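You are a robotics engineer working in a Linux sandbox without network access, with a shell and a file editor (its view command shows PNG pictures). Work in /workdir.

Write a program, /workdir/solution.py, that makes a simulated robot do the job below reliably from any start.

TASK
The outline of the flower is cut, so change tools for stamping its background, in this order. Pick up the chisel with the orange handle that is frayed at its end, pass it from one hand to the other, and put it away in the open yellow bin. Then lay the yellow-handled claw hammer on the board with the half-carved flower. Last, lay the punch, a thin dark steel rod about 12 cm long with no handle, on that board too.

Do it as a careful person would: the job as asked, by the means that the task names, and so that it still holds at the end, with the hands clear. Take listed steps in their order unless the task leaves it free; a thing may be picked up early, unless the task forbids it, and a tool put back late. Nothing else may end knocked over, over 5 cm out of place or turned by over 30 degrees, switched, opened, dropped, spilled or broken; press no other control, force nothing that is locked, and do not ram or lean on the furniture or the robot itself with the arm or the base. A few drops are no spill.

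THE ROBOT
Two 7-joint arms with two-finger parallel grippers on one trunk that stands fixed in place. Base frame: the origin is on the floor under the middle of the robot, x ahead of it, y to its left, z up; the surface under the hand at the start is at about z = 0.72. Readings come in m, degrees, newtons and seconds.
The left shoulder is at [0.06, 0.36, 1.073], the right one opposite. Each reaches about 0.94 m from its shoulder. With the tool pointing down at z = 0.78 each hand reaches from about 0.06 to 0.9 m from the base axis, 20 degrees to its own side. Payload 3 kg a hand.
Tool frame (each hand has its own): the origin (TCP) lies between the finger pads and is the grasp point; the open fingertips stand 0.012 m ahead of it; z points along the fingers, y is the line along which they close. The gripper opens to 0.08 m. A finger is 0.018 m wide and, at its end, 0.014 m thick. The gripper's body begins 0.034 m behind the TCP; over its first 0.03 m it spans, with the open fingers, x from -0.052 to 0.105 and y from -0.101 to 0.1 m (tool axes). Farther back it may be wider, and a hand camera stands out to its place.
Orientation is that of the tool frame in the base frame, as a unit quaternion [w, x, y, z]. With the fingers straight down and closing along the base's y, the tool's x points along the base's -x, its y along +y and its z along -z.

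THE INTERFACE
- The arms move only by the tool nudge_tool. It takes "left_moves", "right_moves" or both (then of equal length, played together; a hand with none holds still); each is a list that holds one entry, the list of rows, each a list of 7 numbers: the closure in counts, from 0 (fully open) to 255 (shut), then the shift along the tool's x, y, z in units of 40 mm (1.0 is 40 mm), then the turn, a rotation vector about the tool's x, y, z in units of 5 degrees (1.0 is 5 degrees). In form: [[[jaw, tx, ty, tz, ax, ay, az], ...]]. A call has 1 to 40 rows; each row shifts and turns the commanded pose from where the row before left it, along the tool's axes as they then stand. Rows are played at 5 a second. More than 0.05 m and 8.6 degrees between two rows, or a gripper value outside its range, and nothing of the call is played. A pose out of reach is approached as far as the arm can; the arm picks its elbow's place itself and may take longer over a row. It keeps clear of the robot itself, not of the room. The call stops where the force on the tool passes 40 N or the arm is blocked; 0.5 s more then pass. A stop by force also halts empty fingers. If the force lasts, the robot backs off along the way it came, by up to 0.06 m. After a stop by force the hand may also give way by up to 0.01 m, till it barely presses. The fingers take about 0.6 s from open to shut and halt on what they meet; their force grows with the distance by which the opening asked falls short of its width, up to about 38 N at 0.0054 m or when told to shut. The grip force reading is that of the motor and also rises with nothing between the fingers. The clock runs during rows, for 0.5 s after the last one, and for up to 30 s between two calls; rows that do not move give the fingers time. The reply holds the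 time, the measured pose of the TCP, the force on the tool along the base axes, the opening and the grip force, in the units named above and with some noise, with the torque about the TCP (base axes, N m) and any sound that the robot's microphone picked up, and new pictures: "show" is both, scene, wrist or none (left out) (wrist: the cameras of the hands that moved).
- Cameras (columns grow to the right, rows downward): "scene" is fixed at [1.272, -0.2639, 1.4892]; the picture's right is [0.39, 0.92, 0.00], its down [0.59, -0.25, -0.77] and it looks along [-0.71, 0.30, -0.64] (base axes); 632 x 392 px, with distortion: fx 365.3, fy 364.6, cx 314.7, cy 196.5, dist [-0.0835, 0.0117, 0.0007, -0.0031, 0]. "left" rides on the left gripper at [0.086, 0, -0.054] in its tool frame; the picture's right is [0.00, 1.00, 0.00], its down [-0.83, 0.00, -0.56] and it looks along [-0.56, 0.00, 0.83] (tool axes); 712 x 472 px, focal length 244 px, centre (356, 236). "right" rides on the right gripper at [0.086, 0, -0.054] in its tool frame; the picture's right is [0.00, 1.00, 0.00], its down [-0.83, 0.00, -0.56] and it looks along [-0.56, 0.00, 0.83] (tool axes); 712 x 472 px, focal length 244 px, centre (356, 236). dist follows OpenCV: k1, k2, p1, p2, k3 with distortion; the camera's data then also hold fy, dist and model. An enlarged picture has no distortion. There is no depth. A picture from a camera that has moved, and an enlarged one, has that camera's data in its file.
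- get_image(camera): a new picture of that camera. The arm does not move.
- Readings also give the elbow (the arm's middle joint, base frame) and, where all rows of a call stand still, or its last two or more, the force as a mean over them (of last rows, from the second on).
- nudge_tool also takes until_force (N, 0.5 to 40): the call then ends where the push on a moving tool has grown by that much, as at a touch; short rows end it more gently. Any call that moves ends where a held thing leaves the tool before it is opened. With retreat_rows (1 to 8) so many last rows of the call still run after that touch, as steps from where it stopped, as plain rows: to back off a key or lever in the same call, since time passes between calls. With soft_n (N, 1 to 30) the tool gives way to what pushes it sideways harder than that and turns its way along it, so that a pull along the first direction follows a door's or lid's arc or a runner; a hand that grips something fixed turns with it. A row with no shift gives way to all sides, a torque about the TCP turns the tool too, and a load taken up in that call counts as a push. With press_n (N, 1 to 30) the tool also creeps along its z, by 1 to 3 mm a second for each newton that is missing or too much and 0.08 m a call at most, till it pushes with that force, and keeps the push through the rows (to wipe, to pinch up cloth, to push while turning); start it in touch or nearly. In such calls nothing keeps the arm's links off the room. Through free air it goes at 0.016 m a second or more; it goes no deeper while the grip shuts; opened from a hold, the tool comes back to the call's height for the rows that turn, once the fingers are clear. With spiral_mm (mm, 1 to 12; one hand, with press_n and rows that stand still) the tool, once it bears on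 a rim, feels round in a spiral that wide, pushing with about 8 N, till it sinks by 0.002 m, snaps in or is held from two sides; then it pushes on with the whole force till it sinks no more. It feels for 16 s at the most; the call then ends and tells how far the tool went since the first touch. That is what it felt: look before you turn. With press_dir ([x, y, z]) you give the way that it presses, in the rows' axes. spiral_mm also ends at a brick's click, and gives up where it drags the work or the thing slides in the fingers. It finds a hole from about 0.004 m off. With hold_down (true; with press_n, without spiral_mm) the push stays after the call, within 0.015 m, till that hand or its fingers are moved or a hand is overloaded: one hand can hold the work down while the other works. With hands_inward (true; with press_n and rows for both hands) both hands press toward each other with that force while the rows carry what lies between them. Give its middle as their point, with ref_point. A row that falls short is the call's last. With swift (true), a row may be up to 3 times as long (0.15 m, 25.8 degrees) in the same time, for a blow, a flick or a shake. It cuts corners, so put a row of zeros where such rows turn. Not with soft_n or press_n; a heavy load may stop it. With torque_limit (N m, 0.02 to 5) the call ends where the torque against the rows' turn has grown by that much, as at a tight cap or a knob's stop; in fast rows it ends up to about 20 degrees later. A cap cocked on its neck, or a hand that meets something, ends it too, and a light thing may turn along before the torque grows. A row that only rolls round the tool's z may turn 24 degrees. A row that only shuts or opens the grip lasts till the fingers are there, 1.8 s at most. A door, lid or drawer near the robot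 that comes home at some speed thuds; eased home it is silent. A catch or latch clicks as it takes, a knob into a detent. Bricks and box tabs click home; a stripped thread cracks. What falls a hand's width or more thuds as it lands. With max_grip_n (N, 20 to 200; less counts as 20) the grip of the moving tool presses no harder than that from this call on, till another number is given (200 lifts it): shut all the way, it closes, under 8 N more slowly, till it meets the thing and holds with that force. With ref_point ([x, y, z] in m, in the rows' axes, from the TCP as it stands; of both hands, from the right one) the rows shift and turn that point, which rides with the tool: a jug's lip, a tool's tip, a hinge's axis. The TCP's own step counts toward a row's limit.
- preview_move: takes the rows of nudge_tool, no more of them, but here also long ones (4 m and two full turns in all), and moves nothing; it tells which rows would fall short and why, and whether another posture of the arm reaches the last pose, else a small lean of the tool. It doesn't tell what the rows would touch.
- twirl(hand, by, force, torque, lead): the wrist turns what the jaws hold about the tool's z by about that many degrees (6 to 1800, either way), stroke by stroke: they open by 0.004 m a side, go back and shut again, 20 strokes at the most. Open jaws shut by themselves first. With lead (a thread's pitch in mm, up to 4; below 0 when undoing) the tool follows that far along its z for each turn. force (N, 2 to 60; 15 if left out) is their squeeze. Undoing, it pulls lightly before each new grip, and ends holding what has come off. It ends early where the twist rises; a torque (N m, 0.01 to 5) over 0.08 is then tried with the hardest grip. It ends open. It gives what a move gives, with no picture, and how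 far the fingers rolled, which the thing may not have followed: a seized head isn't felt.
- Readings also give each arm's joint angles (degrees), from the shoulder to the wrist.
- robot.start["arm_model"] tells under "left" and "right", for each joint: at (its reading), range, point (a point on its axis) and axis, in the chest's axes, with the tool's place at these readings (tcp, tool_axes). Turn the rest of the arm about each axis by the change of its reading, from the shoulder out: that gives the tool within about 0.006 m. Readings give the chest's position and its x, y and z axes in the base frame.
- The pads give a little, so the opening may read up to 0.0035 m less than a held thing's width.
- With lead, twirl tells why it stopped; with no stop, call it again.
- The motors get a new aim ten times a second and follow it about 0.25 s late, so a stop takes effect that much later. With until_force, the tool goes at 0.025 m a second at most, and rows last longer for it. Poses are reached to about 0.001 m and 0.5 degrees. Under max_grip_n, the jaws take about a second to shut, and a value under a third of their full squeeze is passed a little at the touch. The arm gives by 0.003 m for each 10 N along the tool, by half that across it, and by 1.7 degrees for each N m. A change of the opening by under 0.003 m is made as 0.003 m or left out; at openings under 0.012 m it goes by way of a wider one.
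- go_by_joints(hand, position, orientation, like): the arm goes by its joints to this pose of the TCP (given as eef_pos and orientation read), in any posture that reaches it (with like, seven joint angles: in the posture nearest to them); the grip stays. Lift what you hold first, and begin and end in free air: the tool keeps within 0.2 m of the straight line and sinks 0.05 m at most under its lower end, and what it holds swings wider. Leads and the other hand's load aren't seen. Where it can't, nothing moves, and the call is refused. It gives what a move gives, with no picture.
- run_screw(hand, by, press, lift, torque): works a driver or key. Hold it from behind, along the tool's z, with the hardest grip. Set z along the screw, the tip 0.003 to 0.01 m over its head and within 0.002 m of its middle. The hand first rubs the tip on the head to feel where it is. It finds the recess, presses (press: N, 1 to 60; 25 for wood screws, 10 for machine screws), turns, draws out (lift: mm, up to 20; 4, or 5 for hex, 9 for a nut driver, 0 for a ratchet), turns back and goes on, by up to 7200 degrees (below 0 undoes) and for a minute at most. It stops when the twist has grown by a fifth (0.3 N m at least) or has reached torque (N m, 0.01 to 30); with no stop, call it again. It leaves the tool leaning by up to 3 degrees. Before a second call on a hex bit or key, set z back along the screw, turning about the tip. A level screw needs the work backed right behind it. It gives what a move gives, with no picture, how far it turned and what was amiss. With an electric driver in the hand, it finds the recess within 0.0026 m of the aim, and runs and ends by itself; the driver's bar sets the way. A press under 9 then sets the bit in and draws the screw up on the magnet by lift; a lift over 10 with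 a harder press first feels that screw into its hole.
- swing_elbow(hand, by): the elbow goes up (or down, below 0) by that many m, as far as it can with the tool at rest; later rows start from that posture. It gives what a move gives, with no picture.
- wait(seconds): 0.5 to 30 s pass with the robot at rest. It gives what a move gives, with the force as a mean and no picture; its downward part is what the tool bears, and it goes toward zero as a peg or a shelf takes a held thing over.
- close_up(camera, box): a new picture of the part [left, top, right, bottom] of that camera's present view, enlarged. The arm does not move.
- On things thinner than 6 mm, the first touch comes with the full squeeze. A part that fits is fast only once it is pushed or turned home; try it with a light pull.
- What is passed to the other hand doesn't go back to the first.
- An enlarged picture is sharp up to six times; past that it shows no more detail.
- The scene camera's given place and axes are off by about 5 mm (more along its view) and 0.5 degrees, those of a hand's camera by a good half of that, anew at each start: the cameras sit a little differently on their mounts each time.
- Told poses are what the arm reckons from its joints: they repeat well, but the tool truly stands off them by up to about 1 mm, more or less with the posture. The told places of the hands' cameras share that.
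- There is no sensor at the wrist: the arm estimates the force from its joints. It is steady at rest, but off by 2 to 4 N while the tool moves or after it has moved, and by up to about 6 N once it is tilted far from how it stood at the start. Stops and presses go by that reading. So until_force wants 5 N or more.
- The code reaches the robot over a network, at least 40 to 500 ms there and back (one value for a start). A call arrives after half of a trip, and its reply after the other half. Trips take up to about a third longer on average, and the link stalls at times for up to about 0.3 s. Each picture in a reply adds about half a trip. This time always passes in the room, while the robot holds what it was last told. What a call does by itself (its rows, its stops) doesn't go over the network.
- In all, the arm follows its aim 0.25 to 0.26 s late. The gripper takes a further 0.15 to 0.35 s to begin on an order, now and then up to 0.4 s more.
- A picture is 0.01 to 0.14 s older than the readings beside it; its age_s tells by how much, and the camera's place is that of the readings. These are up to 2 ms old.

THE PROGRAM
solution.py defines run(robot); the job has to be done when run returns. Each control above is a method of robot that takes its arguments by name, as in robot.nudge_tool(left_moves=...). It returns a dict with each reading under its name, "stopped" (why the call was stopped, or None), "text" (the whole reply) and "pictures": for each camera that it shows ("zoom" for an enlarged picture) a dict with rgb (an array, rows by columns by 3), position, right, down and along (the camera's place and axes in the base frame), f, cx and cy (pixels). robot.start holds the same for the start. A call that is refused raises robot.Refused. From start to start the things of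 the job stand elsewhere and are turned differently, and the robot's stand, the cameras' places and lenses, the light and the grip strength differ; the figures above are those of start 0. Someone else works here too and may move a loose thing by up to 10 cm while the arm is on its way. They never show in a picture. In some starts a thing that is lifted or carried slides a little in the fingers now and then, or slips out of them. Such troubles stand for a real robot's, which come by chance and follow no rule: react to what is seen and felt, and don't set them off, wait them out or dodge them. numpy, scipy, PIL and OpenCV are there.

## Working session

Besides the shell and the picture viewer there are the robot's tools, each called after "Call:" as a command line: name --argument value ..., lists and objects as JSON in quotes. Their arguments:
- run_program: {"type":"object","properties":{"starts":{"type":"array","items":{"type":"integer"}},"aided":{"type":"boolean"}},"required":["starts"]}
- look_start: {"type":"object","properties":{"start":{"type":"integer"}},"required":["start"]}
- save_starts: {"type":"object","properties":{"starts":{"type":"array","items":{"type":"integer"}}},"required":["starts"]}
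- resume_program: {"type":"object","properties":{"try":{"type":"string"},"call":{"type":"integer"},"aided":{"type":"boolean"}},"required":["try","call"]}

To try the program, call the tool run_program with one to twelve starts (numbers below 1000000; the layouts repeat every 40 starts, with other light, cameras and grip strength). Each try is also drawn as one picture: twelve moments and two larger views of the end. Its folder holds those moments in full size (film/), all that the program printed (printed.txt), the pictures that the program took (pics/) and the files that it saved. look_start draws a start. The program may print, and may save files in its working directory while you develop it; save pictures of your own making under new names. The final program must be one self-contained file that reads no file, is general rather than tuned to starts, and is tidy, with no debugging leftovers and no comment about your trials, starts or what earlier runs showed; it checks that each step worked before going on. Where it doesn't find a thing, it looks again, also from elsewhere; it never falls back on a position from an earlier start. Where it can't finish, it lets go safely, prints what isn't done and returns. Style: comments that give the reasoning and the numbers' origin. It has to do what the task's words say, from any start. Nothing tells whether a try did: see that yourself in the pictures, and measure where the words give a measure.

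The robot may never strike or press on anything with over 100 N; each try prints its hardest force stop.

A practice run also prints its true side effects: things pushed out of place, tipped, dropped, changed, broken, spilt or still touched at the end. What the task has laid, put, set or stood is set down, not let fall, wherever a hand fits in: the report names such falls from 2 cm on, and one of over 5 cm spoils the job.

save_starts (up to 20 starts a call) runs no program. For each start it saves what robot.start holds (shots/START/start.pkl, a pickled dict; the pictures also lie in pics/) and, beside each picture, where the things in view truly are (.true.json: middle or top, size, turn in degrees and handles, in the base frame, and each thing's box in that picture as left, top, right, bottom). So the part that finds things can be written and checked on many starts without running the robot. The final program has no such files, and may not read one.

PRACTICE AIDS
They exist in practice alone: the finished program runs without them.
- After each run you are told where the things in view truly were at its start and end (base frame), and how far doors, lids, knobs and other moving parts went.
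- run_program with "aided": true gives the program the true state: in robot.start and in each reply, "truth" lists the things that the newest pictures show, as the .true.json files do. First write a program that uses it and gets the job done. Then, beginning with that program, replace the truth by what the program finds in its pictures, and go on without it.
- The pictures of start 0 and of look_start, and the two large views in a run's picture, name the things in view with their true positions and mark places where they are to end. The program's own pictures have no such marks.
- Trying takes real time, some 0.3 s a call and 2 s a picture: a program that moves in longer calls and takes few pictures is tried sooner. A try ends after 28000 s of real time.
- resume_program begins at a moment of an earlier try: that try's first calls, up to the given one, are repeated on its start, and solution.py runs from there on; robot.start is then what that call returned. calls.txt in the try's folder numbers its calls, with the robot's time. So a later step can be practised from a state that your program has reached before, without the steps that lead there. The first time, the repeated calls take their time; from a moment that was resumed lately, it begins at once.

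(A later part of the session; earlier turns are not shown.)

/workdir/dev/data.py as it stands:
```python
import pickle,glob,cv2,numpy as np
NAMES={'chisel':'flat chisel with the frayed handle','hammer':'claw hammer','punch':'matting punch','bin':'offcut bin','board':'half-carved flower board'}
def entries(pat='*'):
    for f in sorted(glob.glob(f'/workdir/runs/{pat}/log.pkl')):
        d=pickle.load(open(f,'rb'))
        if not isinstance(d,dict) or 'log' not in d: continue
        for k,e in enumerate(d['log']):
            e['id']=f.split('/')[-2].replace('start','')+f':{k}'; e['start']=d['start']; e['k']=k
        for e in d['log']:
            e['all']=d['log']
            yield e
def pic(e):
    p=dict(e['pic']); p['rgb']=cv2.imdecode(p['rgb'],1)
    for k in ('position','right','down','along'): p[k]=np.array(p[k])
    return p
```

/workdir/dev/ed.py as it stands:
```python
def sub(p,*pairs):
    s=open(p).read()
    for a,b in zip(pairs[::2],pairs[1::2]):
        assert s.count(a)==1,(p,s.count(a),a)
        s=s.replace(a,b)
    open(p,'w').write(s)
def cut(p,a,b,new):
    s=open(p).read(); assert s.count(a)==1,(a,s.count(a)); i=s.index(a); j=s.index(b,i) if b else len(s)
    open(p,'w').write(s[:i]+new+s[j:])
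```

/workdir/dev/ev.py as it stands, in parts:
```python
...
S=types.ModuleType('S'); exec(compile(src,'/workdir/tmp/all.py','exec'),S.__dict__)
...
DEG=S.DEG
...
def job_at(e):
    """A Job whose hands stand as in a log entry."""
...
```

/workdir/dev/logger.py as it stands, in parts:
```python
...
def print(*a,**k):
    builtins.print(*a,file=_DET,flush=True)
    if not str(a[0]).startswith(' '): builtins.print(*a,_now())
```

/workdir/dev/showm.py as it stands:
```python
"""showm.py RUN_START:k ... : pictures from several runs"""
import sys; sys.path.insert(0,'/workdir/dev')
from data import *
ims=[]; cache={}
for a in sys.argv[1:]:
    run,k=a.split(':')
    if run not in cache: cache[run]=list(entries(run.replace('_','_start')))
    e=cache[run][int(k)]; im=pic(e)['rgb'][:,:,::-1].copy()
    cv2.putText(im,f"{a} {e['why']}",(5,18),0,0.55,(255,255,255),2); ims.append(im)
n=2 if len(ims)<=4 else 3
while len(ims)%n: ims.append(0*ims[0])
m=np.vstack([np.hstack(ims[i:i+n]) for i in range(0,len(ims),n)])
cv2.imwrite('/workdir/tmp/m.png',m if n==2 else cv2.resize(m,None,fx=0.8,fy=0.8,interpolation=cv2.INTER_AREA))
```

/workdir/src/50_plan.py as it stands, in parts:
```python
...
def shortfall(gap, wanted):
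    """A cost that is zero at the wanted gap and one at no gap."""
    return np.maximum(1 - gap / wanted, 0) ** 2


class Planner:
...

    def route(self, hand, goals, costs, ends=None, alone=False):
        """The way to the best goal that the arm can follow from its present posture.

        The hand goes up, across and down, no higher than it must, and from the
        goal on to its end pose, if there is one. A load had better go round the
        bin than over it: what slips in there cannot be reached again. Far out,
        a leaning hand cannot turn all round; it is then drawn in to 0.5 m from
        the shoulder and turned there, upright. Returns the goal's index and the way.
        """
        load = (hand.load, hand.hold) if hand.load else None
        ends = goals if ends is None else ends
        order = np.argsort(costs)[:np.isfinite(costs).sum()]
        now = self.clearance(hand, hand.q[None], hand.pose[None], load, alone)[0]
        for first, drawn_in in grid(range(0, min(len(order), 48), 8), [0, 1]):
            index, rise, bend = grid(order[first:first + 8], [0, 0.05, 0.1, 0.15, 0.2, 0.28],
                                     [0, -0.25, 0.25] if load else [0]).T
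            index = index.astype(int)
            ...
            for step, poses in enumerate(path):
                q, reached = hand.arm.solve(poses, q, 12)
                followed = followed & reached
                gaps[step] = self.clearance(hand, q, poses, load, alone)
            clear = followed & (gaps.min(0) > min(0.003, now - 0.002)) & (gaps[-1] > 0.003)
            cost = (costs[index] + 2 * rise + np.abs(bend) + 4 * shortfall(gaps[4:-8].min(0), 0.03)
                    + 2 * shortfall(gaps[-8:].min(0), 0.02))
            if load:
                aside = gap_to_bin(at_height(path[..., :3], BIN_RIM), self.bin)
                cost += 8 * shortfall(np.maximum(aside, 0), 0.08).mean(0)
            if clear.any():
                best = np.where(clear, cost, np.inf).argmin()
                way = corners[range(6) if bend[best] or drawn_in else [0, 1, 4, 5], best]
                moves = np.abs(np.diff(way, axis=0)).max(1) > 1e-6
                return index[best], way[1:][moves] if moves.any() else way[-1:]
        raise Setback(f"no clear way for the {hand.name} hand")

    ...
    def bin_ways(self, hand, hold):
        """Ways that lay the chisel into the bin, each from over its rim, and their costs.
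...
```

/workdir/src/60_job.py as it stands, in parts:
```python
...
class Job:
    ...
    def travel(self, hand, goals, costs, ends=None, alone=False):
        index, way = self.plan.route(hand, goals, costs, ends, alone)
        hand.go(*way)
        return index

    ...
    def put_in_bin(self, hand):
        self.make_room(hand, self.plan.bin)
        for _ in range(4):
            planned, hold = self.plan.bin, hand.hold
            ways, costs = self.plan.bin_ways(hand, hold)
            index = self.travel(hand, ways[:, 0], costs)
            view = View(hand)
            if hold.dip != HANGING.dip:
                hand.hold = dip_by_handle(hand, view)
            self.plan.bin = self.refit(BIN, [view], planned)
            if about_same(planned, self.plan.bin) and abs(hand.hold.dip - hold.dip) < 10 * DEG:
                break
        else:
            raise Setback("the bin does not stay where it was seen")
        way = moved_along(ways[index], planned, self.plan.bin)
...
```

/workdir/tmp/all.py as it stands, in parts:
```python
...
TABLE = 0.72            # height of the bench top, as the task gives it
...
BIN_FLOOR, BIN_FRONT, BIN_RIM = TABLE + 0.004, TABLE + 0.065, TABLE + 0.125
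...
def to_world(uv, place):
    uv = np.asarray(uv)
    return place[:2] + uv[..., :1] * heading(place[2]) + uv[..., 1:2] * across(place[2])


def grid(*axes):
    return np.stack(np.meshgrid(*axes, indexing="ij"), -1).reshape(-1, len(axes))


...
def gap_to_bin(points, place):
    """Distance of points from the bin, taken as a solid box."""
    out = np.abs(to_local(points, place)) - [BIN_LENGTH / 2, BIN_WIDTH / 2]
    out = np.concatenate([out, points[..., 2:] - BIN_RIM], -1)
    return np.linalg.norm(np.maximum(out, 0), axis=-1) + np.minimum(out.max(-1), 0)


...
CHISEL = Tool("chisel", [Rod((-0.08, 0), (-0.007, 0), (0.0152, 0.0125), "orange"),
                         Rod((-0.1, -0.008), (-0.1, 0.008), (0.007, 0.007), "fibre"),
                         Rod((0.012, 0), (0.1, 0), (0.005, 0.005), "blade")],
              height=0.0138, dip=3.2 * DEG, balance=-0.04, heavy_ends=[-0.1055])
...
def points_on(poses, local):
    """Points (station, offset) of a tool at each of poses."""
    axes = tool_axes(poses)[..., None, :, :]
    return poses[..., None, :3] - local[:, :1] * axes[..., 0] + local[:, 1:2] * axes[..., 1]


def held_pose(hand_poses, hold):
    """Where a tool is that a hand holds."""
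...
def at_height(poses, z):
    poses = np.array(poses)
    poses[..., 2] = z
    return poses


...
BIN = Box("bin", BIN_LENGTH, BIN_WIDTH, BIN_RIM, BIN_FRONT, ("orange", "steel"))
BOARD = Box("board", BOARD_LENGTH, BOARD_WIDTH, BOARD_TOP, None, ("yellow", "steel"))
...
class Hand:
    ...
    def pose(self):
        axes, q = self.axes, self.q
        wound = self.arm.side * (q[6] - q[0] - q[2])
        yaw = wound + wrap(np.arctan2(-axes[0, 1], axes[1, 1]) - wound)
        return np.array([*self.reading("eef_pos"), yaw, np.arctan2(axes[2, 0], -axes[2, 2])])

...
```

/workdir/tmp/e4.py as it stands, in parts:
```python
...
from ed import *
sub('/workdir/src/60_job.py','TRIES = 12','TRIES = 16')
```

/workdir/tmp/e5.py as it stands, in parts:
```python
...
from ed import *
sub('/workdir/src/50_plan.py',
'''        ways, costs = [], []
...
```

```bash
cd /workdir && cat > tmp/t5.py <<'EOF'
import sys; sys.path.insert(0,'/workdir/dev')
from ev import *
es=list(entries('032_start244'))
e=es[10]; job=job_at(e); h=job.hands[0]; h.hold=h.hold._replace(dip=-1*DEG)
print(h.pose,h.hold,e['bin'])
ways,costs=job.plan.bin_ways(h,h.hold)
i,way=job.plan.route(h,ways[:,0],costs)
print(way); print(S.held_pose(way,h.hold)); print(ways[i])
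print(es[11]['hands'][0]['pose'])
EOF
python3 tmp/t5.py; python3 dev/showm.py 032_244:10 032_244:11 032_244:0 032_244:2
```

```text
[0.58 0.11 0.95 1.6  0.09] Hold(station=np.float64(0.078), depth=np.float64(0.005225544482941608), dip=-0.017453292519943295) [ 0.41  0.27 -0.18]
[[ 0.58  0.11  1.1   1.6   0.09]
 [ 0.43  0.13  1.1  -0.72 -0.29]
 [ 0.36  0.26  1.1  -3.04 -0.67]
 [ 0.36  0.26  1.06 -3.04 -0.67]]
[[ 0.58  0.03  1.1   1.6   0.07]
 [ 0.37  0.18  1.07 -0.72 -0.31]
 [ 0.41  0.27  1.05 -3.04 -0.69]
 [ 0.41  0.27  1.01 -3.04 -0.69]]
[[ 0.36  0.26  1.06 -3.04 -0.67]
 [ 0.36  0.26  0.83 -3.04 -0.67]]
[ 0.44  0.14  0.95 -0.    0.52]
```

View /workdir/tmp/m.png

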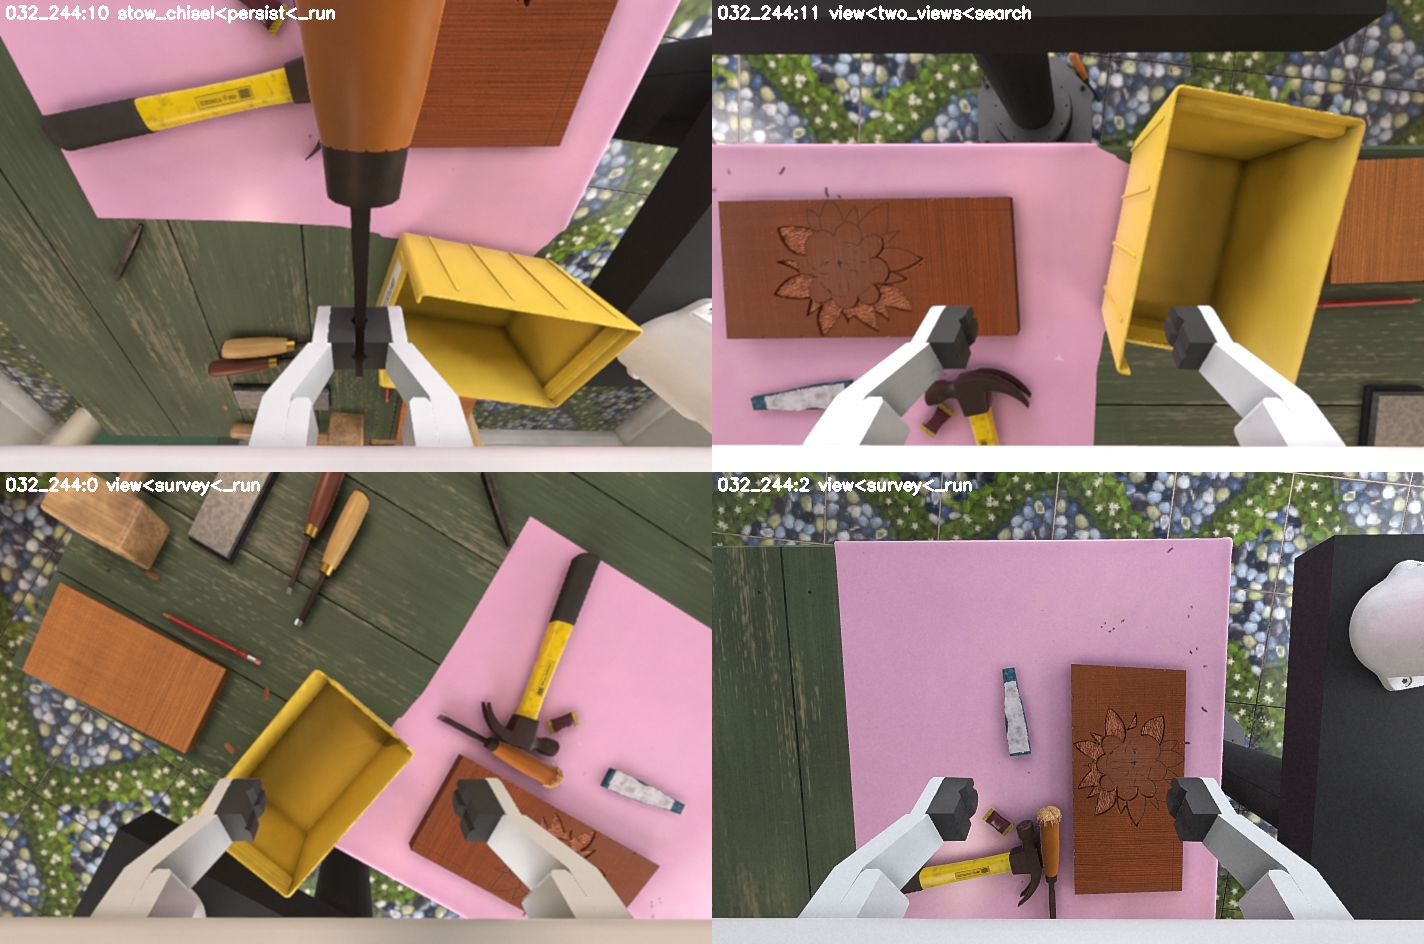

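```bash
cd /workdir && cat > tmp/e6.py <<'EOF'
import sys; sys.path.insert(0,'/workdir/dev')
from ed import *
sub('/workdir/src/50_plan.py',
'''        The hand goes up, across and down, no higher than it must, and from the
        goal on to its end pose, if there is one. A load had better go round the
        bin than over it: what slips in there cannot be reached again. Far out,
        a leaning hand cannot turn all round; it is then drawn in to 0.5 m from
        the shoulder and turned there, upright. Returns the goal's index and the way.
''','''        The hand goes up, across and down, no higher than it must, and from the
        goal on to its end pose, if there is one. Far out, a leaning hand cannot
        turn all round; it is then drawn in to 0.5 m from the shoulder and turned
        there, upright. Returns the goal's index and the way.
''',
'''                aside = gap_to_bin(at_height(path[..., :3], BIN_RIM), self.bin)
                cost += 8 * shortfall(np.maximum(aside, 0), 0.08).mean(0)
''','''                cost += 8 * self.risk(path, *load).mean(0)
''',
'''    def route(self, hand, goals, costs, ends=None, alone=False):''',
'''    def risk(self, poses, tool, hold):
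        """How likely a load is to be lost if it falls from a hand at poses, from 0 to 1.

        It may bounce off the bench, which surely reaches as near as the bin and the
        board do. And only the chisel, once passed, may fall into the bin.
        """
        corners = grid([-0.5, 0.5], [-0.5, 0.5])
        edge = min(to_world(corners * (box.length, box.width), place)[:, 0].min()
                   for box, place in ((BIN, self.bin), (BOARD, self.board)))
        weight = points_on(held_pose(poses, hold), np.array([[tool.balance, 0]]))[..., 0, :]
        aside = np.maximum(gap_to_bin(at_height(weight, BIN_RIM), self.bin), 0)
        off_bench = shortfall(np.maximum(weight[..., 0] - edge, 0), 0.22)
        if tool is CHISEL and hold.station > 0:
            return off_bench * (aside > 0)
        return np.maximum(off_bench, shortfall(aside, 0.08))

    def route(self, hand, goals, costs, ends=None, alone=False):''')
sub('/workdir/src/60_job.py',
'''            index = self.travel(hand, ways[:, 0], costs)
''','''            index = self.travel(hand, ways[:, 0], costs + 0.4 * np.abs(ways[:, 0, 3] - hand.pose[3]))
''')
EOF
python3 tmp/e6.py; python3 tmp/t5.py; cat > tmp/t6.py <<'EOF'
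import sys; sys.path.insert(0,'/workdir/dev')
from ev import *
for run in ('032_start244','031_start244','031_start239','030_start225','028_start225'):
  es=list(entries(run))
  for e in es:
    if e['why'].startswith('stow_chisel') and any(h['load']=='chisel' and h['hold'][0]>0 for h in e['hands']):
        job=job_at(e); h=next(h for h in job.hands if h.load)
        ways,costs=job.plan.bin_ways(h,h.hold)
        i,way=job.plan.route(h,ways[:,0],costs+0.4*np.abs(ways[:,0,3]-h.pose[3]))
        print(e['id'],h.pose,e['bin']); print(np.column_stack([way,job.plan.risk(way,h.load,h.hold)]))
EOF
python3 tmp/t6.py
```

```text
[0.58 0.11 0.95 1.6  0.09] Hold(station=np.float64(0.078), depth=np.float64(0.005225544482941608), dip=-0.017453292519943295) [ 0.41  0.27 -0.18]
[[ 0.58  0.11  1.1   1.6   0.09]
 [ 0.36  0.3   1.1  -3.6  -0.67]
 [ 0.36  0.3   1.06 -3.6  -0.67]]
[[ 0.58  0.03  1.1   1.6   0.07]
 [ 0.41  0.27  1.05 -3.6  -0.69]
 [ 0.41  0.27  1.01 -3.6  -0.69]]
[[ 0.36  0.3   1.06 -3.6  -0.67]
 [ 0.36  0.3   0.83 -3.6  -0.67]]
[ 0.44  0.14  0.95 -0.    0.52]
032_244:10 [0.58 0.11 0.95 1.6  0.09] [ 0.41  0.27 -0.18]
[[ 0.58  0.11  1.1   1.6   0.09  0.  ]
 [ 0.36  0.26  1.1  -3.04 -0.65  0.  ]
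 [ 0.36  0.26  1.06 -3.04 -0.65  0.  ]]
031_244:16 [0.58 0.11 0.95 1.59 0.26] [ 0.41  0.27 -0.19]
[[ 0.58  0.11  1.1   1.59  0.26  0.  ]
 [ 0.47  0.28  1.1   0.09 -0.42  0.  ]
 [ 0.47  0.28  1.06  0.09 -0.42  0.  ]]
030_225:25 [0.64 0.2  0.95 0.16 0.43] [0.48 0.32 3.55]
[[ 0.64  0.2   1.1   0.16  0.43  0.03]
 [ 0.55  0.33  1.1   0.13 -0.2   0.  ]
 [ 0.55  0.33  1.06  0.13 -0.2   0.  ]]
028_225:26 [ 0.62  0.22  0.95 -0.15  0.44] [0.48 0.32 3.56]
[[ 0.62  0.22  1.1  -0.15  0.44  0.06]
 [ 0.55  0.33  1.1   0.14 -0.2   0.  ]
 [ 0.55  0.33  1.06  0.14 -0.2   0.  ]]
```

```bash
cd /workdir && cat > tmp/e7.py <<'EOF'
import sys; sys.path.insert(0,'/workdir/dev')
from ed import *
sub('/workdir/src/50_plan.py',
'''        aside = np.maximum(gap_to_bin(at_height(weight, BIN_RIM), self.bin), 0)
''','''        aside = gap_to_bin(at_height(weight, TABLE), self.bin)
''',
'''            return off_bench * (aside > 0)
        return np.maximum(off_bench, shortfall(aside, 0.08))
''','''            return off_bench * np.clip(1 + aside / 0.05, 0, 1)
        return np.maximum(off_bench, shortfall(np.maximum(aside, 0), 0.08))
''')
EOF
python3 tmp/e7.py; python3 tmp/t6.py | head -5; dev/build.sh log
```

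```text
032_244:10 [0.58 0.11 0.95 1.6  0.09] [ 0.41  0.27 -0.18]
[[ 0.58  0.11  1.1   1.6   0.09  0.  ]
 [ 0.36  0.26  1.1  -3.04 -0.65  0.  ]
 [ 0.36  0.26  1.06 -3.04 -0.65  0.  ]]
031_244:16 [0.58 0.11 0.95 1.59 0.26] [ 0.41  0.27 -0.19]
1929 solution.py
```

Call:
run_program --starts '[246,247,248,249,250,251,252,253,254,255,256,257]' --aided true

```text
start 246: the program ran to its end; ended at 324 s after 116 calls; force stops 0; side effects: none; picture: runs/033_start246/film.png
truly, at the start (base frame, m): flat chisel with the frayed handle middle [0.578, -0.275, 0.734], turned 101.0 degrees; offcut bin middle [0.581, 0.329, 0.782], turned 90.0 degrees; claw hammer middle [0.697, 0.091, 0.734], turned 102.0 degrees; half-carved flower board middle [0.357, -0.153, 0.729], turned 71.0 degrees; matting punch middle [0.815, 0.304, 0.725], turned 109.0 degrees; folded sanding pad middle [0.588, -0.169, 0.724]; wrapped sweet middle [0.621, 0.002, 0.726], turned 140.0 degrees; pink table cover middle [0.491, -0.175, 0.699], its own corners [[0.868, -0.453, 0.595], [0.868, 0.22, 0.72], [0.247, 0.208, 0.595], [0.21, -0.477, 0.559]], 76% lying open; gouge middle [0.646, 0.453, 0.732], turned -179.0 degrees; wood chip middle [0.42, 0.445, 0.721], turned -161.0 degrees
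truly, at the end (base frame, m): flat chisel with the frayed handle middle [0.579, 0.314, 0.736], turned -164.0 degrees; offcut bin middle [0.581, 0.329, 0.783], turned 90.0 degrees; claw hammer middle [0.351, -0.149, 0.752], turned 159.0 degrees; half-carved flower board middle [0.357, -0.153, 0.729], turned 71.0 degrees; matting punch middle [0.412, -0.173, 0.743], turned 70.0 degrees; practice blank middle [0.345, 0.65, 0.729], turned 92.0 degrees; wooden mallet middle [0.65, 0.755, 0.75], turned -178.0 degrees
truly, parts that move: right bench drawer slides from 0 (shut) to 300 (open) mm: 0 at the start, 0 to 0 on the way, 0 at the end
Once more: the punch slipped out of the fingers. t=262
The job is done. t=323
real 990 cpu 89 t=323 t=323

start 247: the program ran to its end; ended at 367 s after 143 calls; force stops 0; side effects: none; picture: runs/033_start247/film.png
truly, at the start (base frame, m): flat chisel with the frayed handle middle [0.676, -0.375, 0.734], turned 100.0 degrees; offcut bin middle [0.567, 0.228, 0.783], turned -82.0 degrees; claw hammer middle [0.797, -0.009, 0.734], turned 102.0 degrees; half-carved flower board middle [0.543, -0.211, 0.729], turned 90.0 degrees; matting punch middle [0.896, 0.233, 0.725], turned 94.0 degrees; folded sanding pad middle [0.688, -0.269, 0.724]; pink table cover middle [0.591, -0.275, 0.699], its own corners [[0.968, -0.553, 0.595], [0.968, 0.12, 0.72], [0.347, 0.108, 0.595], [0.311, -0.582, 0.56]], 76% lying open; wrapped sweet middle [0.721, -0.098, 0.726], turned 140.0 degrees
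truly, at the end (base frame, m): flat chisel with the frayed handle middle [0.53, 0.254, 0.768], turned 176.0 degrees; offcut bin middle [0.565, 0.228, 0.783], turned -82.0 degrees; claw hammer middle [0.548, -0.202, 0.752], turned -1.0 degrees; half-carved flower board middle [0.543, -0.211, 0.729], turned 90.0 degrees; matting punch middle [0.605, -0.307, 0.743], turned 89.0 degrees; practice blank middle [0.445, 0.55, 0.729], turned 92.0 degrees; pencil middle [0.555, 0.46, 0.724], turned 93.0 degrees; wooden mallet middle [0.75, 0.655, 0.75], turned -178.0 degrees
Once more: the chisel slipped out of the fingers. t=103
Once more: the punch lay where no hand could take it. t=229
Once more: the punch is no longer where it was. t=244
Once more: the punch slipped out of the fingers. t=276
Once more: the punch slipped out of the fingers. t=307
The job is done. t=367
real 1149 cpu 131 t=367 t=367

start 248: the program ran to its end; ended at 308 s after 128 calls; force stops 0; side effects: none; picture: runs/033_start248/film.png
truly, at the start (base frame, m): flat chisel with the frayed handle middle [0.779, -0.375, 0.734], turned 101.0 degrees; offcut bin middle [0.575, 0.154, 0.783], turned 43.0 degrees; claw hammer middle [0.897, -0.009, 0.734], turned 102.0 degrees; half-carved flower board middle [0.529, -0.39, 0.729], turned 94.0 degrees; matting punch middle [0.823, 0.247, 0.725], turned -30.0 degrees; wood chip middle [0.62, 0.345, 0.721], turned -161.0 degrees; pink table cover middle [0.692, -0.275, 0.699], its own corners [[1.068, -0.552, 0.595], [1.068, 0.12, 0.72], [0.447, 0.108, 0.595], [0.418, -0.59, 0.56]], 76% lying open; wood chip middle [0.51, 0.355, 0.721], turned -105.0 degrees
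truly, at the end (base frame, m): flat chisel with the frayed handle middle [0.564, 0.15, 0.736], turned 150.0 degrees; offcut bin middle [0.575, 0.153, 0.783], turned 43.0 degrees; claw hammer middle [0.523, -0.414, 0.752], turned -177.0 degrees; half-carved flower board middle [0.525, -0.39, 0.729], turned 95.0 degrees; matting punch middle [0.463, -0.303, 0.743], turned -86.0 degrees; practice blank middle [0.545, 0.55, 0.729], turned 92.0 degrees
truly, parts that move: right bench drawer slides from 0 (shut) to 300 (open) mm: 0 at the start, 0 to 0 on the way, 0 at the end
Once more: the hammer slipped out of the fingers. t=179
Once more: the punch slipped out of the fingers. t=254
The job is done. t=308
real 1220 cpu 93 t=308 t=308

start 249: the program ran to its end; ended at 265 s after 96 calls; force stops 0; side effects: none; picture: runs/033_start249/film.png
truly, at the start (base frame, m): flat chisel with the frayed handle middle [0.778, -0.275, 0.734], turned 101.0 degrees; offcut bin middle [0.574, 0.268, 0.783], turned -148.0 degrees; claw hammer middle [0.897, 0.091, 0.734], turned 102.0 degrees; half-carved flower board middle [0.561, -0.224, 0.729], turned 67.0 degrees; matting punch middle [0.821, 0.348, 0.725], turned 180.0 degrees; pink table cover middle [0.691, -0.175, 0.699], its own corners [[1.068, -0.453, 0.595], [1.068, 0.22, 0.72], [0.448, 0.208, 0.595], [0.413, -0.486, 0.56]], 76% lying open; folded sanding pad middle [0.788, -0.169, 0.724]
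truly, at the end (base frame, m): flat chisel with the frayed handle middle [0.572, 0.252, 0.736], turned -33.0 degrees; offcut bin middle [0.575, 0.268, 0.783], turned -148.0 degrees; claw hammer middle [0.569, -0.216, 0.752], turned -25.0 degrees; half-carved flower board middle [0.562, -0.225, 0.729], turned 67.0 degrees; matting punch middle [0.524, -0.172, 0.743], turned 66.0 degrees; practice blank middle [0.545, 0.65, 0.729], turned 92.0 degrees; wood chip middle [0.51, 0.455, 0.721], turned -105.0 degrees; pencil middle [0.655, 0.56, 0.724], turned 93.0 degrees
The job is done. t=265
real 1106 cpu 78 t=265 t=265

start 250: the program ran to its end; ended at 272 s after 97 calls; force stops 0; side effects: none; picture: runs/033_start250/film.png
truly, at the start (base frame, m): flat chisel with the frayed handle middle [0.777, -0.325, 0.734], turned 100.0 degrees; offcut bin middle [0.58, 0.268, 0.783], turned -111.0 degrees; claw hammer middle [0.897, 0.041, 0.734], turned 102.0 degrees; half-carved flower board middle [0.582, -0.206, 0.729], turned 105.0 degrees; matting punch middle [0.943, 0.268, 0.725], turned 149.0 degrees; wood chip middle [0.62, 0.395, 0.721], turned -161.0 degrees; wood chip middle [0.51, 0.405, 0.721], turned -105.0 degrees; folded sanding pad middle [0.788, -0.219, 0.724]; pink table cover middle [0.692, -0.225, 0.699], its own corners [[1.068, -0.503, 0.595], [1.068, 0.17, 0.72], [0.447, 0.158, 0.595], [0.414, -0.537, 0.561]], 76% lying open; pencil middle [0.655, 0.51, 0.724], turned 93.0 degrees; gouge middle [0.846, 0.404, 0.732], turned -179.0 degrees; wrapped sweet middle [0.821, -0.048, 0.726], turned 140.0 degrees
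truly, at the end (base frame, m): flat chisel with the frayed handle middle [0.576, 0.253, 0.736], turned 172.0 degrees; offcut bin middle [0.58, 0.268, 0.783], turned -110.0 degrees; claw hammer middle [0.58, -0.225, 0.752], turned -166.0 degrees; half-carved flower board middle [0.582, -0.206, 0.729], turned 105.0 degrees; matting punch middle [0.618, -0.108, 0.743], turned 105.0 degrees; practice blank middle [0.545, 0.6, 0.729], turned 92.0 degrees; wood chip middle [0.51, 0.405, 0.721], turned -105.0 degrees; pencil middle [0.655, 0.51, 0.724], turned 93.0 degrees
The job is done. t=272
real 966 cpu 75 t=272 t=272

start 251: the program ran to its end; ended at 265 s after 95 calls; force stops 0; side effects: none; picture: runs/033_start251/film.png
truly, at the start (base frame, m): flat chisel with the frayed handle middle [0.727, -0.375, 0.734], turned 100.0 degrees; offcut bin middle [0.529, 0.242, 0.783], turned 89.0 degrees; claw hammer middle [0.847, -0.009, 0.734], turned 102.0 degrees; half-carved flower board middle [0.519, -0.267, 0.729], turned -107.0 degrees; matting punch middle [0.827, 0.253, 0.725], turned 172.0 degrees; gouge middle [0.796, 0.353, 0.732], turned -179.0 degrees; folded sanding pad middle [0.738, -0.269, 0.724]; wrapped sweet middle [0.771, -0.098, 0.726], turned 140.0 degrees
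truly, at the end (base frame, m): flat chisel with the frayed handle middle [0.524, 0.228, 0.736], turned -169.0 degrees; offcut bin middle [0.529, 0.242, 0.783], turned 89.0 degrees; claw hammer middle [0.529, -0.244, 0.752], turned -17.0 degrees; half-carved flower board middle [0.519, -0.267, 0.729], turned -107.0 degrees; matting punch middle [0.579, -0.249, 0.743], turned 72.0 degrees; practice blank middle [0.495, 0.55, 0.729], turned 92.0 degrees; wood chip middle [0.645, 0.59, 0.721], turned 95.0 degrees; pencil middle [0.605, 0.46, 0.724], turned 93.0 degrees
truly, parts that move: left bench drawer slides from 0 (shut) to 300 (open) mm: 0 at the start, 0 to 0 on the way, 0 at the end
The job is done. t=264
real 914 cpu 80 t=264 t=264

start 252: the program ran to its end; ended at 258 s after 96 calls; force stops 0; side effects: none; picture: runs/033_start252/film.png
truly, at the start (base frame, m): flat chisel with the frayed handle middle [0.677, -0.325, 0.734], turned 100.0 degrees; offcut bin middle [0.613, 0.271, 0.783], turned 98.0 degrees; claw hammer middle [0.797, 0.041, 0.734], turned 102.0 degrees; half-carved flower board middle [0.472, -0.227, 0.729], turned -91.0 degrees; matting punch middle [0.835, 0.302, 0.725], turned -45.0 degrees; folded sanding pad middle [0.688, -0.219, 0.724]; pink table cover middle [0.592, -0.225, 0.699], its own corners [[0.968, -0.503, 0.595], [0.968, 0.17, 0.72], [0.348, 0.158, 0.595], [0.312, -0.531, 0.56]], 76% lying open
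truly, at the end (base frame, m): flat chisel with the frayed handle middle [0.602, 0.257, 0.736], turned 166.0 degrees; offcut bin middle [0.612, 0.272, 0.783], turned 97.0 degrees; claw hammer middle [0.466, -0.225, 0.752], turned 179.0 degrees; half-carved flower board middle [0.472, -0.228, 0.729], turned -92.0 degrees; matting punch middle [0.533, -0.223, 0.743], turned -91.0 degrees; practice blank middle [0.445, 0.6, 0.729], turned 92.0 degrees; pencil middle [0.555, 0.51, 0.724], turned 93.0 degrees; wood chip middle [0.595, 0.64, 0.721], turned 95.0 degrees; wooden mallet middle [0.75, 0.705, 0.75], turned -178.0 degrees
The job is done. t=258
real 880 cpu 76 t=258 t=258

start 253: the program ran to its end; ended at 304 s after 107 calls; force stops 0; side effects: none; picture: runs/033_start253/film.png
truly, at the start (base frame, m): flat chisel with the frayed handle middle [0.726, -0.325, 0.734], turned 100.0 degrees; offcut bin middle [0.649, 0.267, 0.783], turned -90.0 degrees; claw hammer middle [0.847, 0.041, 0.734], turned 102.0 degrees; half-carved flower board middle [0.551, -0.29, 0.729], turned -81.0 degrees; matting punch middle [0.836, 0.33, 0.725], turned 24.0 degrees; pink table cover middle [0.642, -0.225, 0.699], its own corners [[1.018, -0.503, 0.595], [1.018, 0.17, 0.72], [0.397, 0.158, 0.595], [0.363, -0.537, 0.561]], 76% lying open; folded sanding pad middle [0.738, -0.219, 0.724]; wrapped sweet middle [0.771, -0.048, 0.726], turned 140.0 degrees; wood chip middle [0.57, 0.395, 0.721], turned -161.0 degrees
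truly, at the end (base frame, m): flat chisel with the frayed handle middle [0.652, 0.251, 0.736], turned -13.0 degrees; offcut bin middle [0.649, 0.267, 0.783], turned -90.0 degrees; claw hammer middle [0.559, -0.277, 0.752], turned 8.0 degrees; half-carved flower board middle [0.551, -0.29, 0.729], turned -81.0 degrees; matting punch middle [0.498, -0.294, 0.743], turned 99.0 degrees; practice blank middle [0.495, 0.6, 0.729], turned 92.0 degrees; pencil middle [0.605, 0.51, 0.724], turned 93.0 degrees
The job is done. t=304
real 972 cpu 86 t=304 t=304

start 254: the program ran to its end; ended at 259 s after 96 calls; force stops 0; side effects: none; picture: runs/033_start254/film.png
truly, at the start (base frame, m): flat chisel with the frayed handle middle [0.676, -0.325, 0.734], turned 100.0 degrees; offcut bin middle [0.475, 0.202, 0.783], turned -160.0 degrees; claw hammer middle [0.797, 0.041, 0.734], turned 102.0 degrees; half-carved flower board middle [0.504, -0.173, 0.729], turned -91.0 degrees; matting punch middle [0.826, 0.286, 0.725], turned -98.0 degrees; wood chip middle [0.52, 0.395, 0.721], turned -161.0 degrees; wood chip middle [0.41, 0.405, 0.721], turned -105.0 degrees
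truly, at the end (base frame, m): offcut bin middle [0.475, 0.201, 0.783], turned -160.0 degrees; claw hammer middle [0.495, -0.169, 0.752], turned 178.0 degrees; half-carved flower board middle [0.504, -0.174, 0.729], turned -91.0 degrees; matting punch middle [0.564, -0.14, 0.743], turned -92.0 degrees; practice blank middle [0.445, 0.6, 0.729], turned 92.0 degrees; pencil middle [0.555, 0.51, 0.724], turned 93.0 degrees; wooden mallet middle [0.75, 0.705, 0.75], turned -178.0 degrees
The job is done. t=259
real 1003 cpu 73 t=259 t=259

start 255: the program ran to its end; ended at 272 s after 96 calls; force stops 0; side effects: none; picture: runs/033_start255/film.png
truly, at the start (base frame, m): flat chisel with the frayed handle middle [0.577, -0.275, 0.734], turned 100.0 degrees; offcut bin middle [0.502, 0.31, 0.783], turned 107.0 degrees; claw hammer middle [0.697, 0.091, 0.734], turned 102.0 degrees; half-carved flower board middle [0.443, -0.111, 0.729], turned 90.0 degrees; matting punch middle [0.802, 0.273, 0.725], turned 13.0 degrees; folded sanding pad middle [0.588, -0.169, 0.724]; pink table cover middle [0.492, -0.175, 0.699], its own corners [[0.868, -0.453, 0.595], [0.868, 0.22, 0.72], [0.247, 0.208, 0.595], [0.212, -0.483, 0.56]], 76% lying open; wrapped sweet middle [0.621, 0.002, 0.726], turned 140.0 degrees
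truly, at the end (base frame, m): flat chisel with the frayed handle middle [0.506, 0.291, 0.736], turned -148.0 degrees; offcut bin middle [0.5, 0.311, 0.783], turned 107.0 degrees; claw hammer middle [0.434, -0.105, 0.752], turned 179.0 degrees; half-carved flower board middle [0.443, -0.112, 0.729], turned 90.0 degrees; matting punch middle [0.5, -0.056, 0.744], turned 89.0 degrees; practice blank middle [0.345, 0.65, 0.729], turned 92.0 degrees; pencil middle [0.455, 0.56, 0.724], turned 93.0 degrees; wooden mallet middle [0.65, 0.755, 0.75], turned -178.0 degrees; wood chip middle [0.42, 0.445, 0.721], turned -161.0 degrees; diamond honing plate middle [0.67, 0.625, 0.728], turned -180.0 degrees
The job is done. t=272
real 973 cpu 79 t=272 t=272

start 256: the program ran to its end; ended at 261 s after 96 calls; force stops 0; side effects: flat chisel with the frayed handle was let fall 4 cm into its place; picture: runs/033_start256/film.png
truly, at the start (base frame, m): flat chisel with the frayed handle middle [0.578, -0.175, 0.734], turned 101.0 degrees; offcut bin middle [0.391, 0.355, 0.783], turned 1.0 degrees; claw hammer middle [0.697, 0.191, 0.734], turned 102.0 degrees; half-carved flower board middle [0.361, -0.065, 0.729], turned -100.0 degrees; matting punch middle [0.828, 0.374, 0.725], turned 48.0 degrees; wood chip middle [0.42, 0.545, 0.721], turned -161.0 degrees; gouge middle [0.646, 0.553, 0.732], turned -179.0 degrees; folded sanding pad middle [0.588, -0.069, 0.724]; pencil middle [0.455, 0.66, 0.724], turned 93.0 degrees
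truly, at the end (base frame, m): flat chisel with the frayed handle middle [0.408, 0.35, 0.736], turned -77.0 degrees; offcut bin middle [0.391, 0.354, 0.783], turned 1.0 degrees; claw hammer middle [0.37, -0.05, 0.752], turned -9.0 degrees; half-carved flower board middle [0.361, -0.065, 0.729], turned -100.0 degrees; matting punch middle [0.424, -0.043, 0.743], turned 79.0 degrees; pencil middle [0.455, 0.66, 0.724], turned 93.0 degrees; practice blank middle [0.345, 0.75, 0.729], turned 92.0 degrees; gouge middle [0.646, 0.553, 0.732], turned -179.0 degrees; wooden mallet middle [0.65, 0.855, 0.75], turned -178.0 degrees; diamond honing plate middle [0.67, 0.725, 0.728], turned -180.0 degrees; narrow chisel middle [0.681, 0.601, 0.732], turned -174.0 degrees
truly, parts that move: left bench drawer slides from 0 (shut) to 300 (open) mm: 0 at the start, 0 to 0 on the way, 0 at the end
The job is done. t=261
real 945 cpu 75 t=261 t=261

start 257: the program ran to its end; ended at 535 s after 205 calls; force stops 0; side effects: none; picture: runs/033_start257/film.png
truly, at the start (base frame, m): flat chisel with the frayed handle middle [0.576, -0.275, 0.734], turned 100.0 degrees; offcut bin middle [0.573, 0.306, 0.783], turned -106.0 degrees; claw hammer middle [0.697, 0.091, 0.734], turned 102.0 degrees; half-carved flower board middle [0.406, -0.088, 0.729], turned -95.0 degrees; matting punch middle [0.81, 0.246, 0.725], turned -138.0 degrees; folded sanding pad middle [0.588, -0.169, 0.724]; pink table cover middle [0.492, -0.175, 0.699], its own corners [[0.868, -0.453, 0.595], [0.868, 0.22, 0.72], [0.247, 0.208, 0.595], [0.213, -0.487, 0.561]], 76% lying open; wrapped sweet middle [0.621, 0.002, 0.726], turned 140.0 degrees
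truly, at the end (base frame, m): offcut bin middle [0.573, 0.306, 0.783], turned -106.0 degrees; claw hammer middle [0.399, -0.094, 0.752], turned 174.0 degrees; half-carved flower board middle [0.406, -0.088, 0.729], turned -95.0 degrees; matting punch middle [0.467, -0.076, 0.743], turned -97.0 degrees; practice blank middle [0.345, 0.65, 0.729], turned 92.0 degrees; wooden mallet middle [0.65, 0.755, 0.75], turned -178.0 degrees; diamond honing plate middle [0.67, 0.625, 0.728], turned -180.0 degrees
Once more: the chisel slipped out of the fingers. t=75
Once more: the fingers missed the chisel. t=106
Once more: the fingers missed the chisel. t=137
Once more: the chisel is no longer where it was. t=200
Once more: the chisel slipped out of the fingers. t=301
The job is done. t=535
real 1578 cpu 189 t=535 t=535
```

```bash
cd /workdir && sed -n '12,24p' runs/033_start256/detail.txt | cut -c1-200; echo ----; sed -n '14,24p' runs/033_start247/detail.txt | cut -c1-200; echo ----; sed -n '8,62p' runs/033_start257/detail.txt | cut -c1-200
```

```text
  station_by_butt -0.039 -> -0.039 t=84 pic 9
  feel left False dz -0.0004 z 1.0006 F [0.9 0.8 1.7] {} t=88 pic 9
  shut left 0.0057 t=90 pic 9
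   inhand left chisel off [-0.001 -0.001 -0.001] tilt 91 exp 90 w 0.0034 t=99
  follow_box bin [0.391 0.351 4.737] err [ 4.4 -0.4  0.4] t=99 pic 10
  feel left True dz 0.0205 z 0.9100 F [0.6 1.1 0.7] {'creep': 0.04} t=111 pic 10
  feel left False dz -0.0007 z 0.8797 F [-0.3  0.4 -0.8] {'force': 14} t=118 pic 10
  feel left False dz -0.0002 z 0.8133 F [-0.4 -0.2 -0.7] {'force': 12, 'creep': 0.006} t=123 pic 10
   MOVED flat chisel with the frayed handle [0.365, 0.421, 0.977] 8.0 -> [0.408, 0.35, 0.736] -77.0 165
  tool_fits chisel [0.407 0.348 0.738] dip 3 s0.67 f0.87 | [0.638 0.553 0.734] dip 3 s0.30 f0.06 err [ 1.6 -1.7  0.9] true z 0.736 t=132 pic 12
  follow_box bin [0.39  0.352 4.73 ] err [ 1.6 -1.1  0. ] t=132 pic 12
  tool_fits hammer [0.698 0.185 0.734] dip 0 s0.71 f0.91 | [0.642 0.173 0.734] dip 0 s0.39 f0.86 err [-0.  -1.2 -0.4] true z 0.734 t=154 pic 14
  hover left [0.62  0.169 0.737] yaw 12 pitch 0 cost 1.0 st -0.08 depth 0.0030 open 0.051 t=165 pic 14
----
  shut left 0.0042 t=89 pic 9
Once more: the chisel slipped out of the fingers.
   MOVED flat chisel with the frayed handle [0.662, -0.12, 0.921] 96.0 -> [0.53, 0.254, 0.768] 177.0 15
  tool_fits chisel [0.531 0.256 0.767] dip -20 s0.56 f0.78 | [0.589 0.247 0.823] dip -67 s0.29 f0.81 err [-1.  -2.3 -1.5] true z 0.768 t=109 pic 11
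  tool_fits chisel [0.534 0.26  0.756] dip -12 s0.45 f0.63 | [0.451 0.7   0.734] dip 3 s0.22 f-0.42 err [-4.1 -5.9 -2.1] true z 0.768 t=120 pic 13
  follow_box bin [0.566 0.23  3.273] err [-1.  -2.3 -0.5] t=120 pic 13
  tool_fits hammer [ 0.798 -0.015  0.734] dip 0 s0.72 f0.90 | [ 0.798 -0.016  0.734] dip 0 s0.71 f0.87 err [-0.4 -1.5 -1.1] true z 0.734 t=146 pic 15
  hover right [ 0.719 -0.031  0.737] yaw 191 pitch 0 cost 0.9 st -0.08 depth 0.0030 open 0.051 t=156 pic 15
  confirm hammer OK s0.67 shown 0.63 d [-1.1 -0.7] 1.2 err [-1.6 -2.1  0.1] t=156 pic 16
  confirm hammer OK s0.74 shown 0.49 d [-2.3  0.1] -0.1 err [-3.9 -2.  -0.1] t=157 pic 17
  feel right False dz 0.0004 z 0.7374 F [ 2.6 -1.9  2.5] {'creep': 0.005} t=162 pic 17
----
  shut right 0.0288 t=65 pic 7
   inhand right chisel off [0.004 0.001 0.   ] tilt 15 exp 3 w 0.0288 t=66
  station_by_butt -0.040 -> -0.040 t=66 pic 8
Once more: the chisel slipped out of the fingers.
   MOVED flat chisel with the frayed handle [0.576, -0.275, 0.825] 102.0 -> [0.503, -0.175, 0.734] 85.0 80
  tool_fits chisel [ 0.502 -0.176  0.734] dip 3 s0.61 f0.67 | [ 0.492 -0.275  0.734] dip 3 s0.28 f0.72 err [-1.   0.5 -0.4] true z 0.734 t=82 pic 10
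  hover right [ 0.499 -0.214  0.753] yaw 85 pitch 5 cost 5.3 st -0.04 depth 0.0167 open 0.051 t=94 pic 10
  confirm chisel OK s0.60 shown 1.00 d [ 3.5 -1.6] 0.8 err [ 2.5 -1.1  0.4] t=94 pic 11
  confirm chisel OK s0.60 shown 1.00 d [-0.2 -0.2] 0.2 err [ 2.3 -1.4  0.6] t=96 pic 12
  feel right False dz 0.0004 z 0.7531 F [ 1.7 -0.5  0.1] {'creep': 0.005} t=101 pic 12
  shut right 0.0 t=103 pic 12
Once more: the fingers missed the chisel.
   MOVED flat chisel with the frayed handle [0.503, -0.175, 0.734] 85.0 -> [0.507, -0.178, 0.734] 86.0 89
  tool_fits chisel [ 0.508 -0.178  0.734] dip 3 s0.65 f0.89 | [ 0.53  -0.175  0.822] dip -71 s0.28 f0.33 err [ 0.1 -0.9  0.3] true z 0.734 t=113 pic 14
  hover right [ 0.505 -0.216  0.753] yaw 86 pitch 5 cost 8.3 st -0.04 depth 0.0167 open 0.051 t=125 pic 14
  confirm chisel OK s0.62 shown 1.00 d [ 4.4 -0.1] -0.4 err [ 4.5 -1.  -0. ] t=125 pic 15
  confirm chisel OK s0.61 shown 1.00 d [ 2.  -0.5] -0.3 err [ 6.5 -1.5 -0.3] t=127 pic 16
  feel right False dz 0.0001 z 0.7528 F [ 0.8 -1.2  1.8] {'creep': 0.005} t=132 pic 16
  shut right 0.0 t=134 pic 16
Once more: the fingers missed the chisel.
   MOVED flat chisel with the frayed handle [0.507, -0.178, 0.734] 86.0 -> [0.517, -0.181, 0.734] 87.0 121
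  tool_fits chisel [ 0.518 -0.182  0.734] dip 3 s0.71 f0.92 | [ 0.494 -0.179  0.821] dip -70 s0.29 f0.72 err [-0.5 -1.4  0.2] true z 0.734 t=145 pic 18
  tool_fits chisel [ 0.518 -0.18   0.734] dip 3 s0.67 f0.91 | [ 0.511 -0.277  0.734] dip 3 s0.34 f0.83 err [ 0.8 -0.9  0.2] true z 0.734 t=158 pic 20
  tool_fits chisel [ 0.52  -0.18   0.734] dip 3 s0.65 f0.90 | [ 0.509 -0.271  0.734] dip 3 s0.33 f0.77 err [ 1.4 -2.5 -0.4] true z 0.734 t=171 pic 22
  tool_fits chisel [ 0.519 -0.183  0.734] dip 3 s0.68 f0.89 | [ 0.514 -0.276  0.734] dip 3 s0.45 f0.89 err [-1.5 -1.8 -0.7] true z 0.734 t=183 pic 24
  hover right [ 0.515 -0.237  0.739] yaw -93 pitch 15 cost 3.0 st -0.04 depth 0.0030 open 0.039 t=200 pic 24
  confirm chisel NO s0.36 shown 1.00 d [-3.3 -3.7] 0.3 err [-91.9   3.2 179.8] t=200 pic 25
Once more: the chisel is no longer where it was.
  tool_fits chisel [ 0.515 -0.179  0.734] dip 3 s0.64 f0.89 | [ 0.527 -0.199  0.786] dip -36 s0.39 f0.81 err [ 1.8  2.4 -0. ] true z 0.734 t=206 pic 27
  tool_fits chisel [ 0.514 -0.182  0.734] dip 3 s0.68 f0.93 | [ 0.509 -0.274  0.734] dip 3 s0.33 f0.88 err [-0.8  2.6 -0.1] true z 0.734 t=217 pic 29
  tool_fits chisel [ 0.515 -0.181  0.734] dip 3 s0.67 f0.92 | [ 0.51  -0.279  0.734] dip 3 s0.35 f0.83 err [ 0.1  1.6 -0.6] true z 0.734 t=229 pic 31
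  tool_fits chisel [ 0.514 -0.173  0.734] dip 3 s0.49 f0.78 | [ 0.509 -0.259  0.734] dip 3 s0.31 f0.72 err [ 7.8  3.9 -0.1] true z 0.734 t=240 pic 33
  tool_fits chisel [ 0.521 -0.182  0.734] dip 3 s0.46 f0.75 | [ 0.556 -0.229  0.799] dip -46 s0.34 f0.58 err [-0.6 -4.4 -3.4] true z 0.734 t=250 pic 35
  tool_fits chisel [ 0.515 -0.183  0.734] dip 3 s0.70 f0.90 | [ 0.551 -0.186  0.821] dip -70 s0.30 f0.65 err [-1.8  1.5 -0.6] true z 0.734 t=261 pic 37
  tool_fits chisel [ 0.515 -0.186  0.734] dip 3 s0.71 f0.90 | [ 0.507 -0.278  0.734] dip 3 s0.45 f0.86 err [-5.3  1.6 -0.7] true z 0.734 t=273 pic 39
  hover right [ 0.512 -0.229  0.753] yaw -95 pitch 5 cost 5.8 st -0.05 depth 0.0161 open 0.052 t=286 pic 39
  confirm chisel NO s0.37 shown 1.00 d [0.6 0.8] 0.9 err [-97.5   3.3 179.2] t=286 pic 40
  confirm chisel NO s0.33 shown 1.00 d [ 0.4 -0.3] -1.4 err [-97.2   4.4 176.9] t=288 pic 41
  feel right False dz 0.0006 z 0.7533 F [ 0.7 -2.   0. ] {'creep': 0.005} t=293 pic 41
  shut right 0.0278 t=295 pic 41
   inhand right chisel off [0.083 0.    0.037] tilt 109 exp 3 w 0.0274 t=296
  station_by_butt -0.050 -> -0.068 t=296 pic 42
Once more: the chisel slipped out of the fingers.
   MOVED flat chisel with the frayed handle [0.515, -0.192, 0.783] 86.0 -> [0.533, -0.192, 0.734] 93.0 71
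  tool_fits chisel [ 0.53  -0.193  0.734] dip 3 s0.66 f0.92 | [ 0.537 -0.284  0.734] dip 3 s0.33 f0.81 err [-0.9  2.8  1.5] true z 0.734 t=307 pic 44
  hover right [ 0.533 -0.232  0.739] yaw 95 pitch 15 cost 1.5 st -0.04 depth 0.0030 open 0.051 t=324 pic 44
  confirm chisel OK s0.67 shown 1.00 d [ 3.3 -5.1] -0.1 err [ 2.6 -2.2  1.4] t=324 pic 45
  confirm chisel OK s0.67 shown 0.88 d [-2.   0.1] 0.1 err [ 0.5 -2.1  1.5] t=326 pic 46
  feel right False dz -0.0001 z 0.7388 F [-0.2 -1.7 -1.2] {'creep': 0.005} t=331 pic 46
  shut right 0.0288 t=333 pic 46
   inhand right chisel off [0.002 0.    0.   ] tilt 65 exp 3 w 0.0288 t=335
  station_by_butt -0.040 -> -0.037 t=335 pic 47
   inhand right chisel off [ 0.001 -0.001  0.002] tilt 89 exp 90 w 0.0285 t=347
  station_by_butt -0.037 -> -0.036 t=347 pic 48
  feel left False dz 0.0001 z 0.9999 F [-0.4 -0.4 -1.1] {} t=351 pic 48
```

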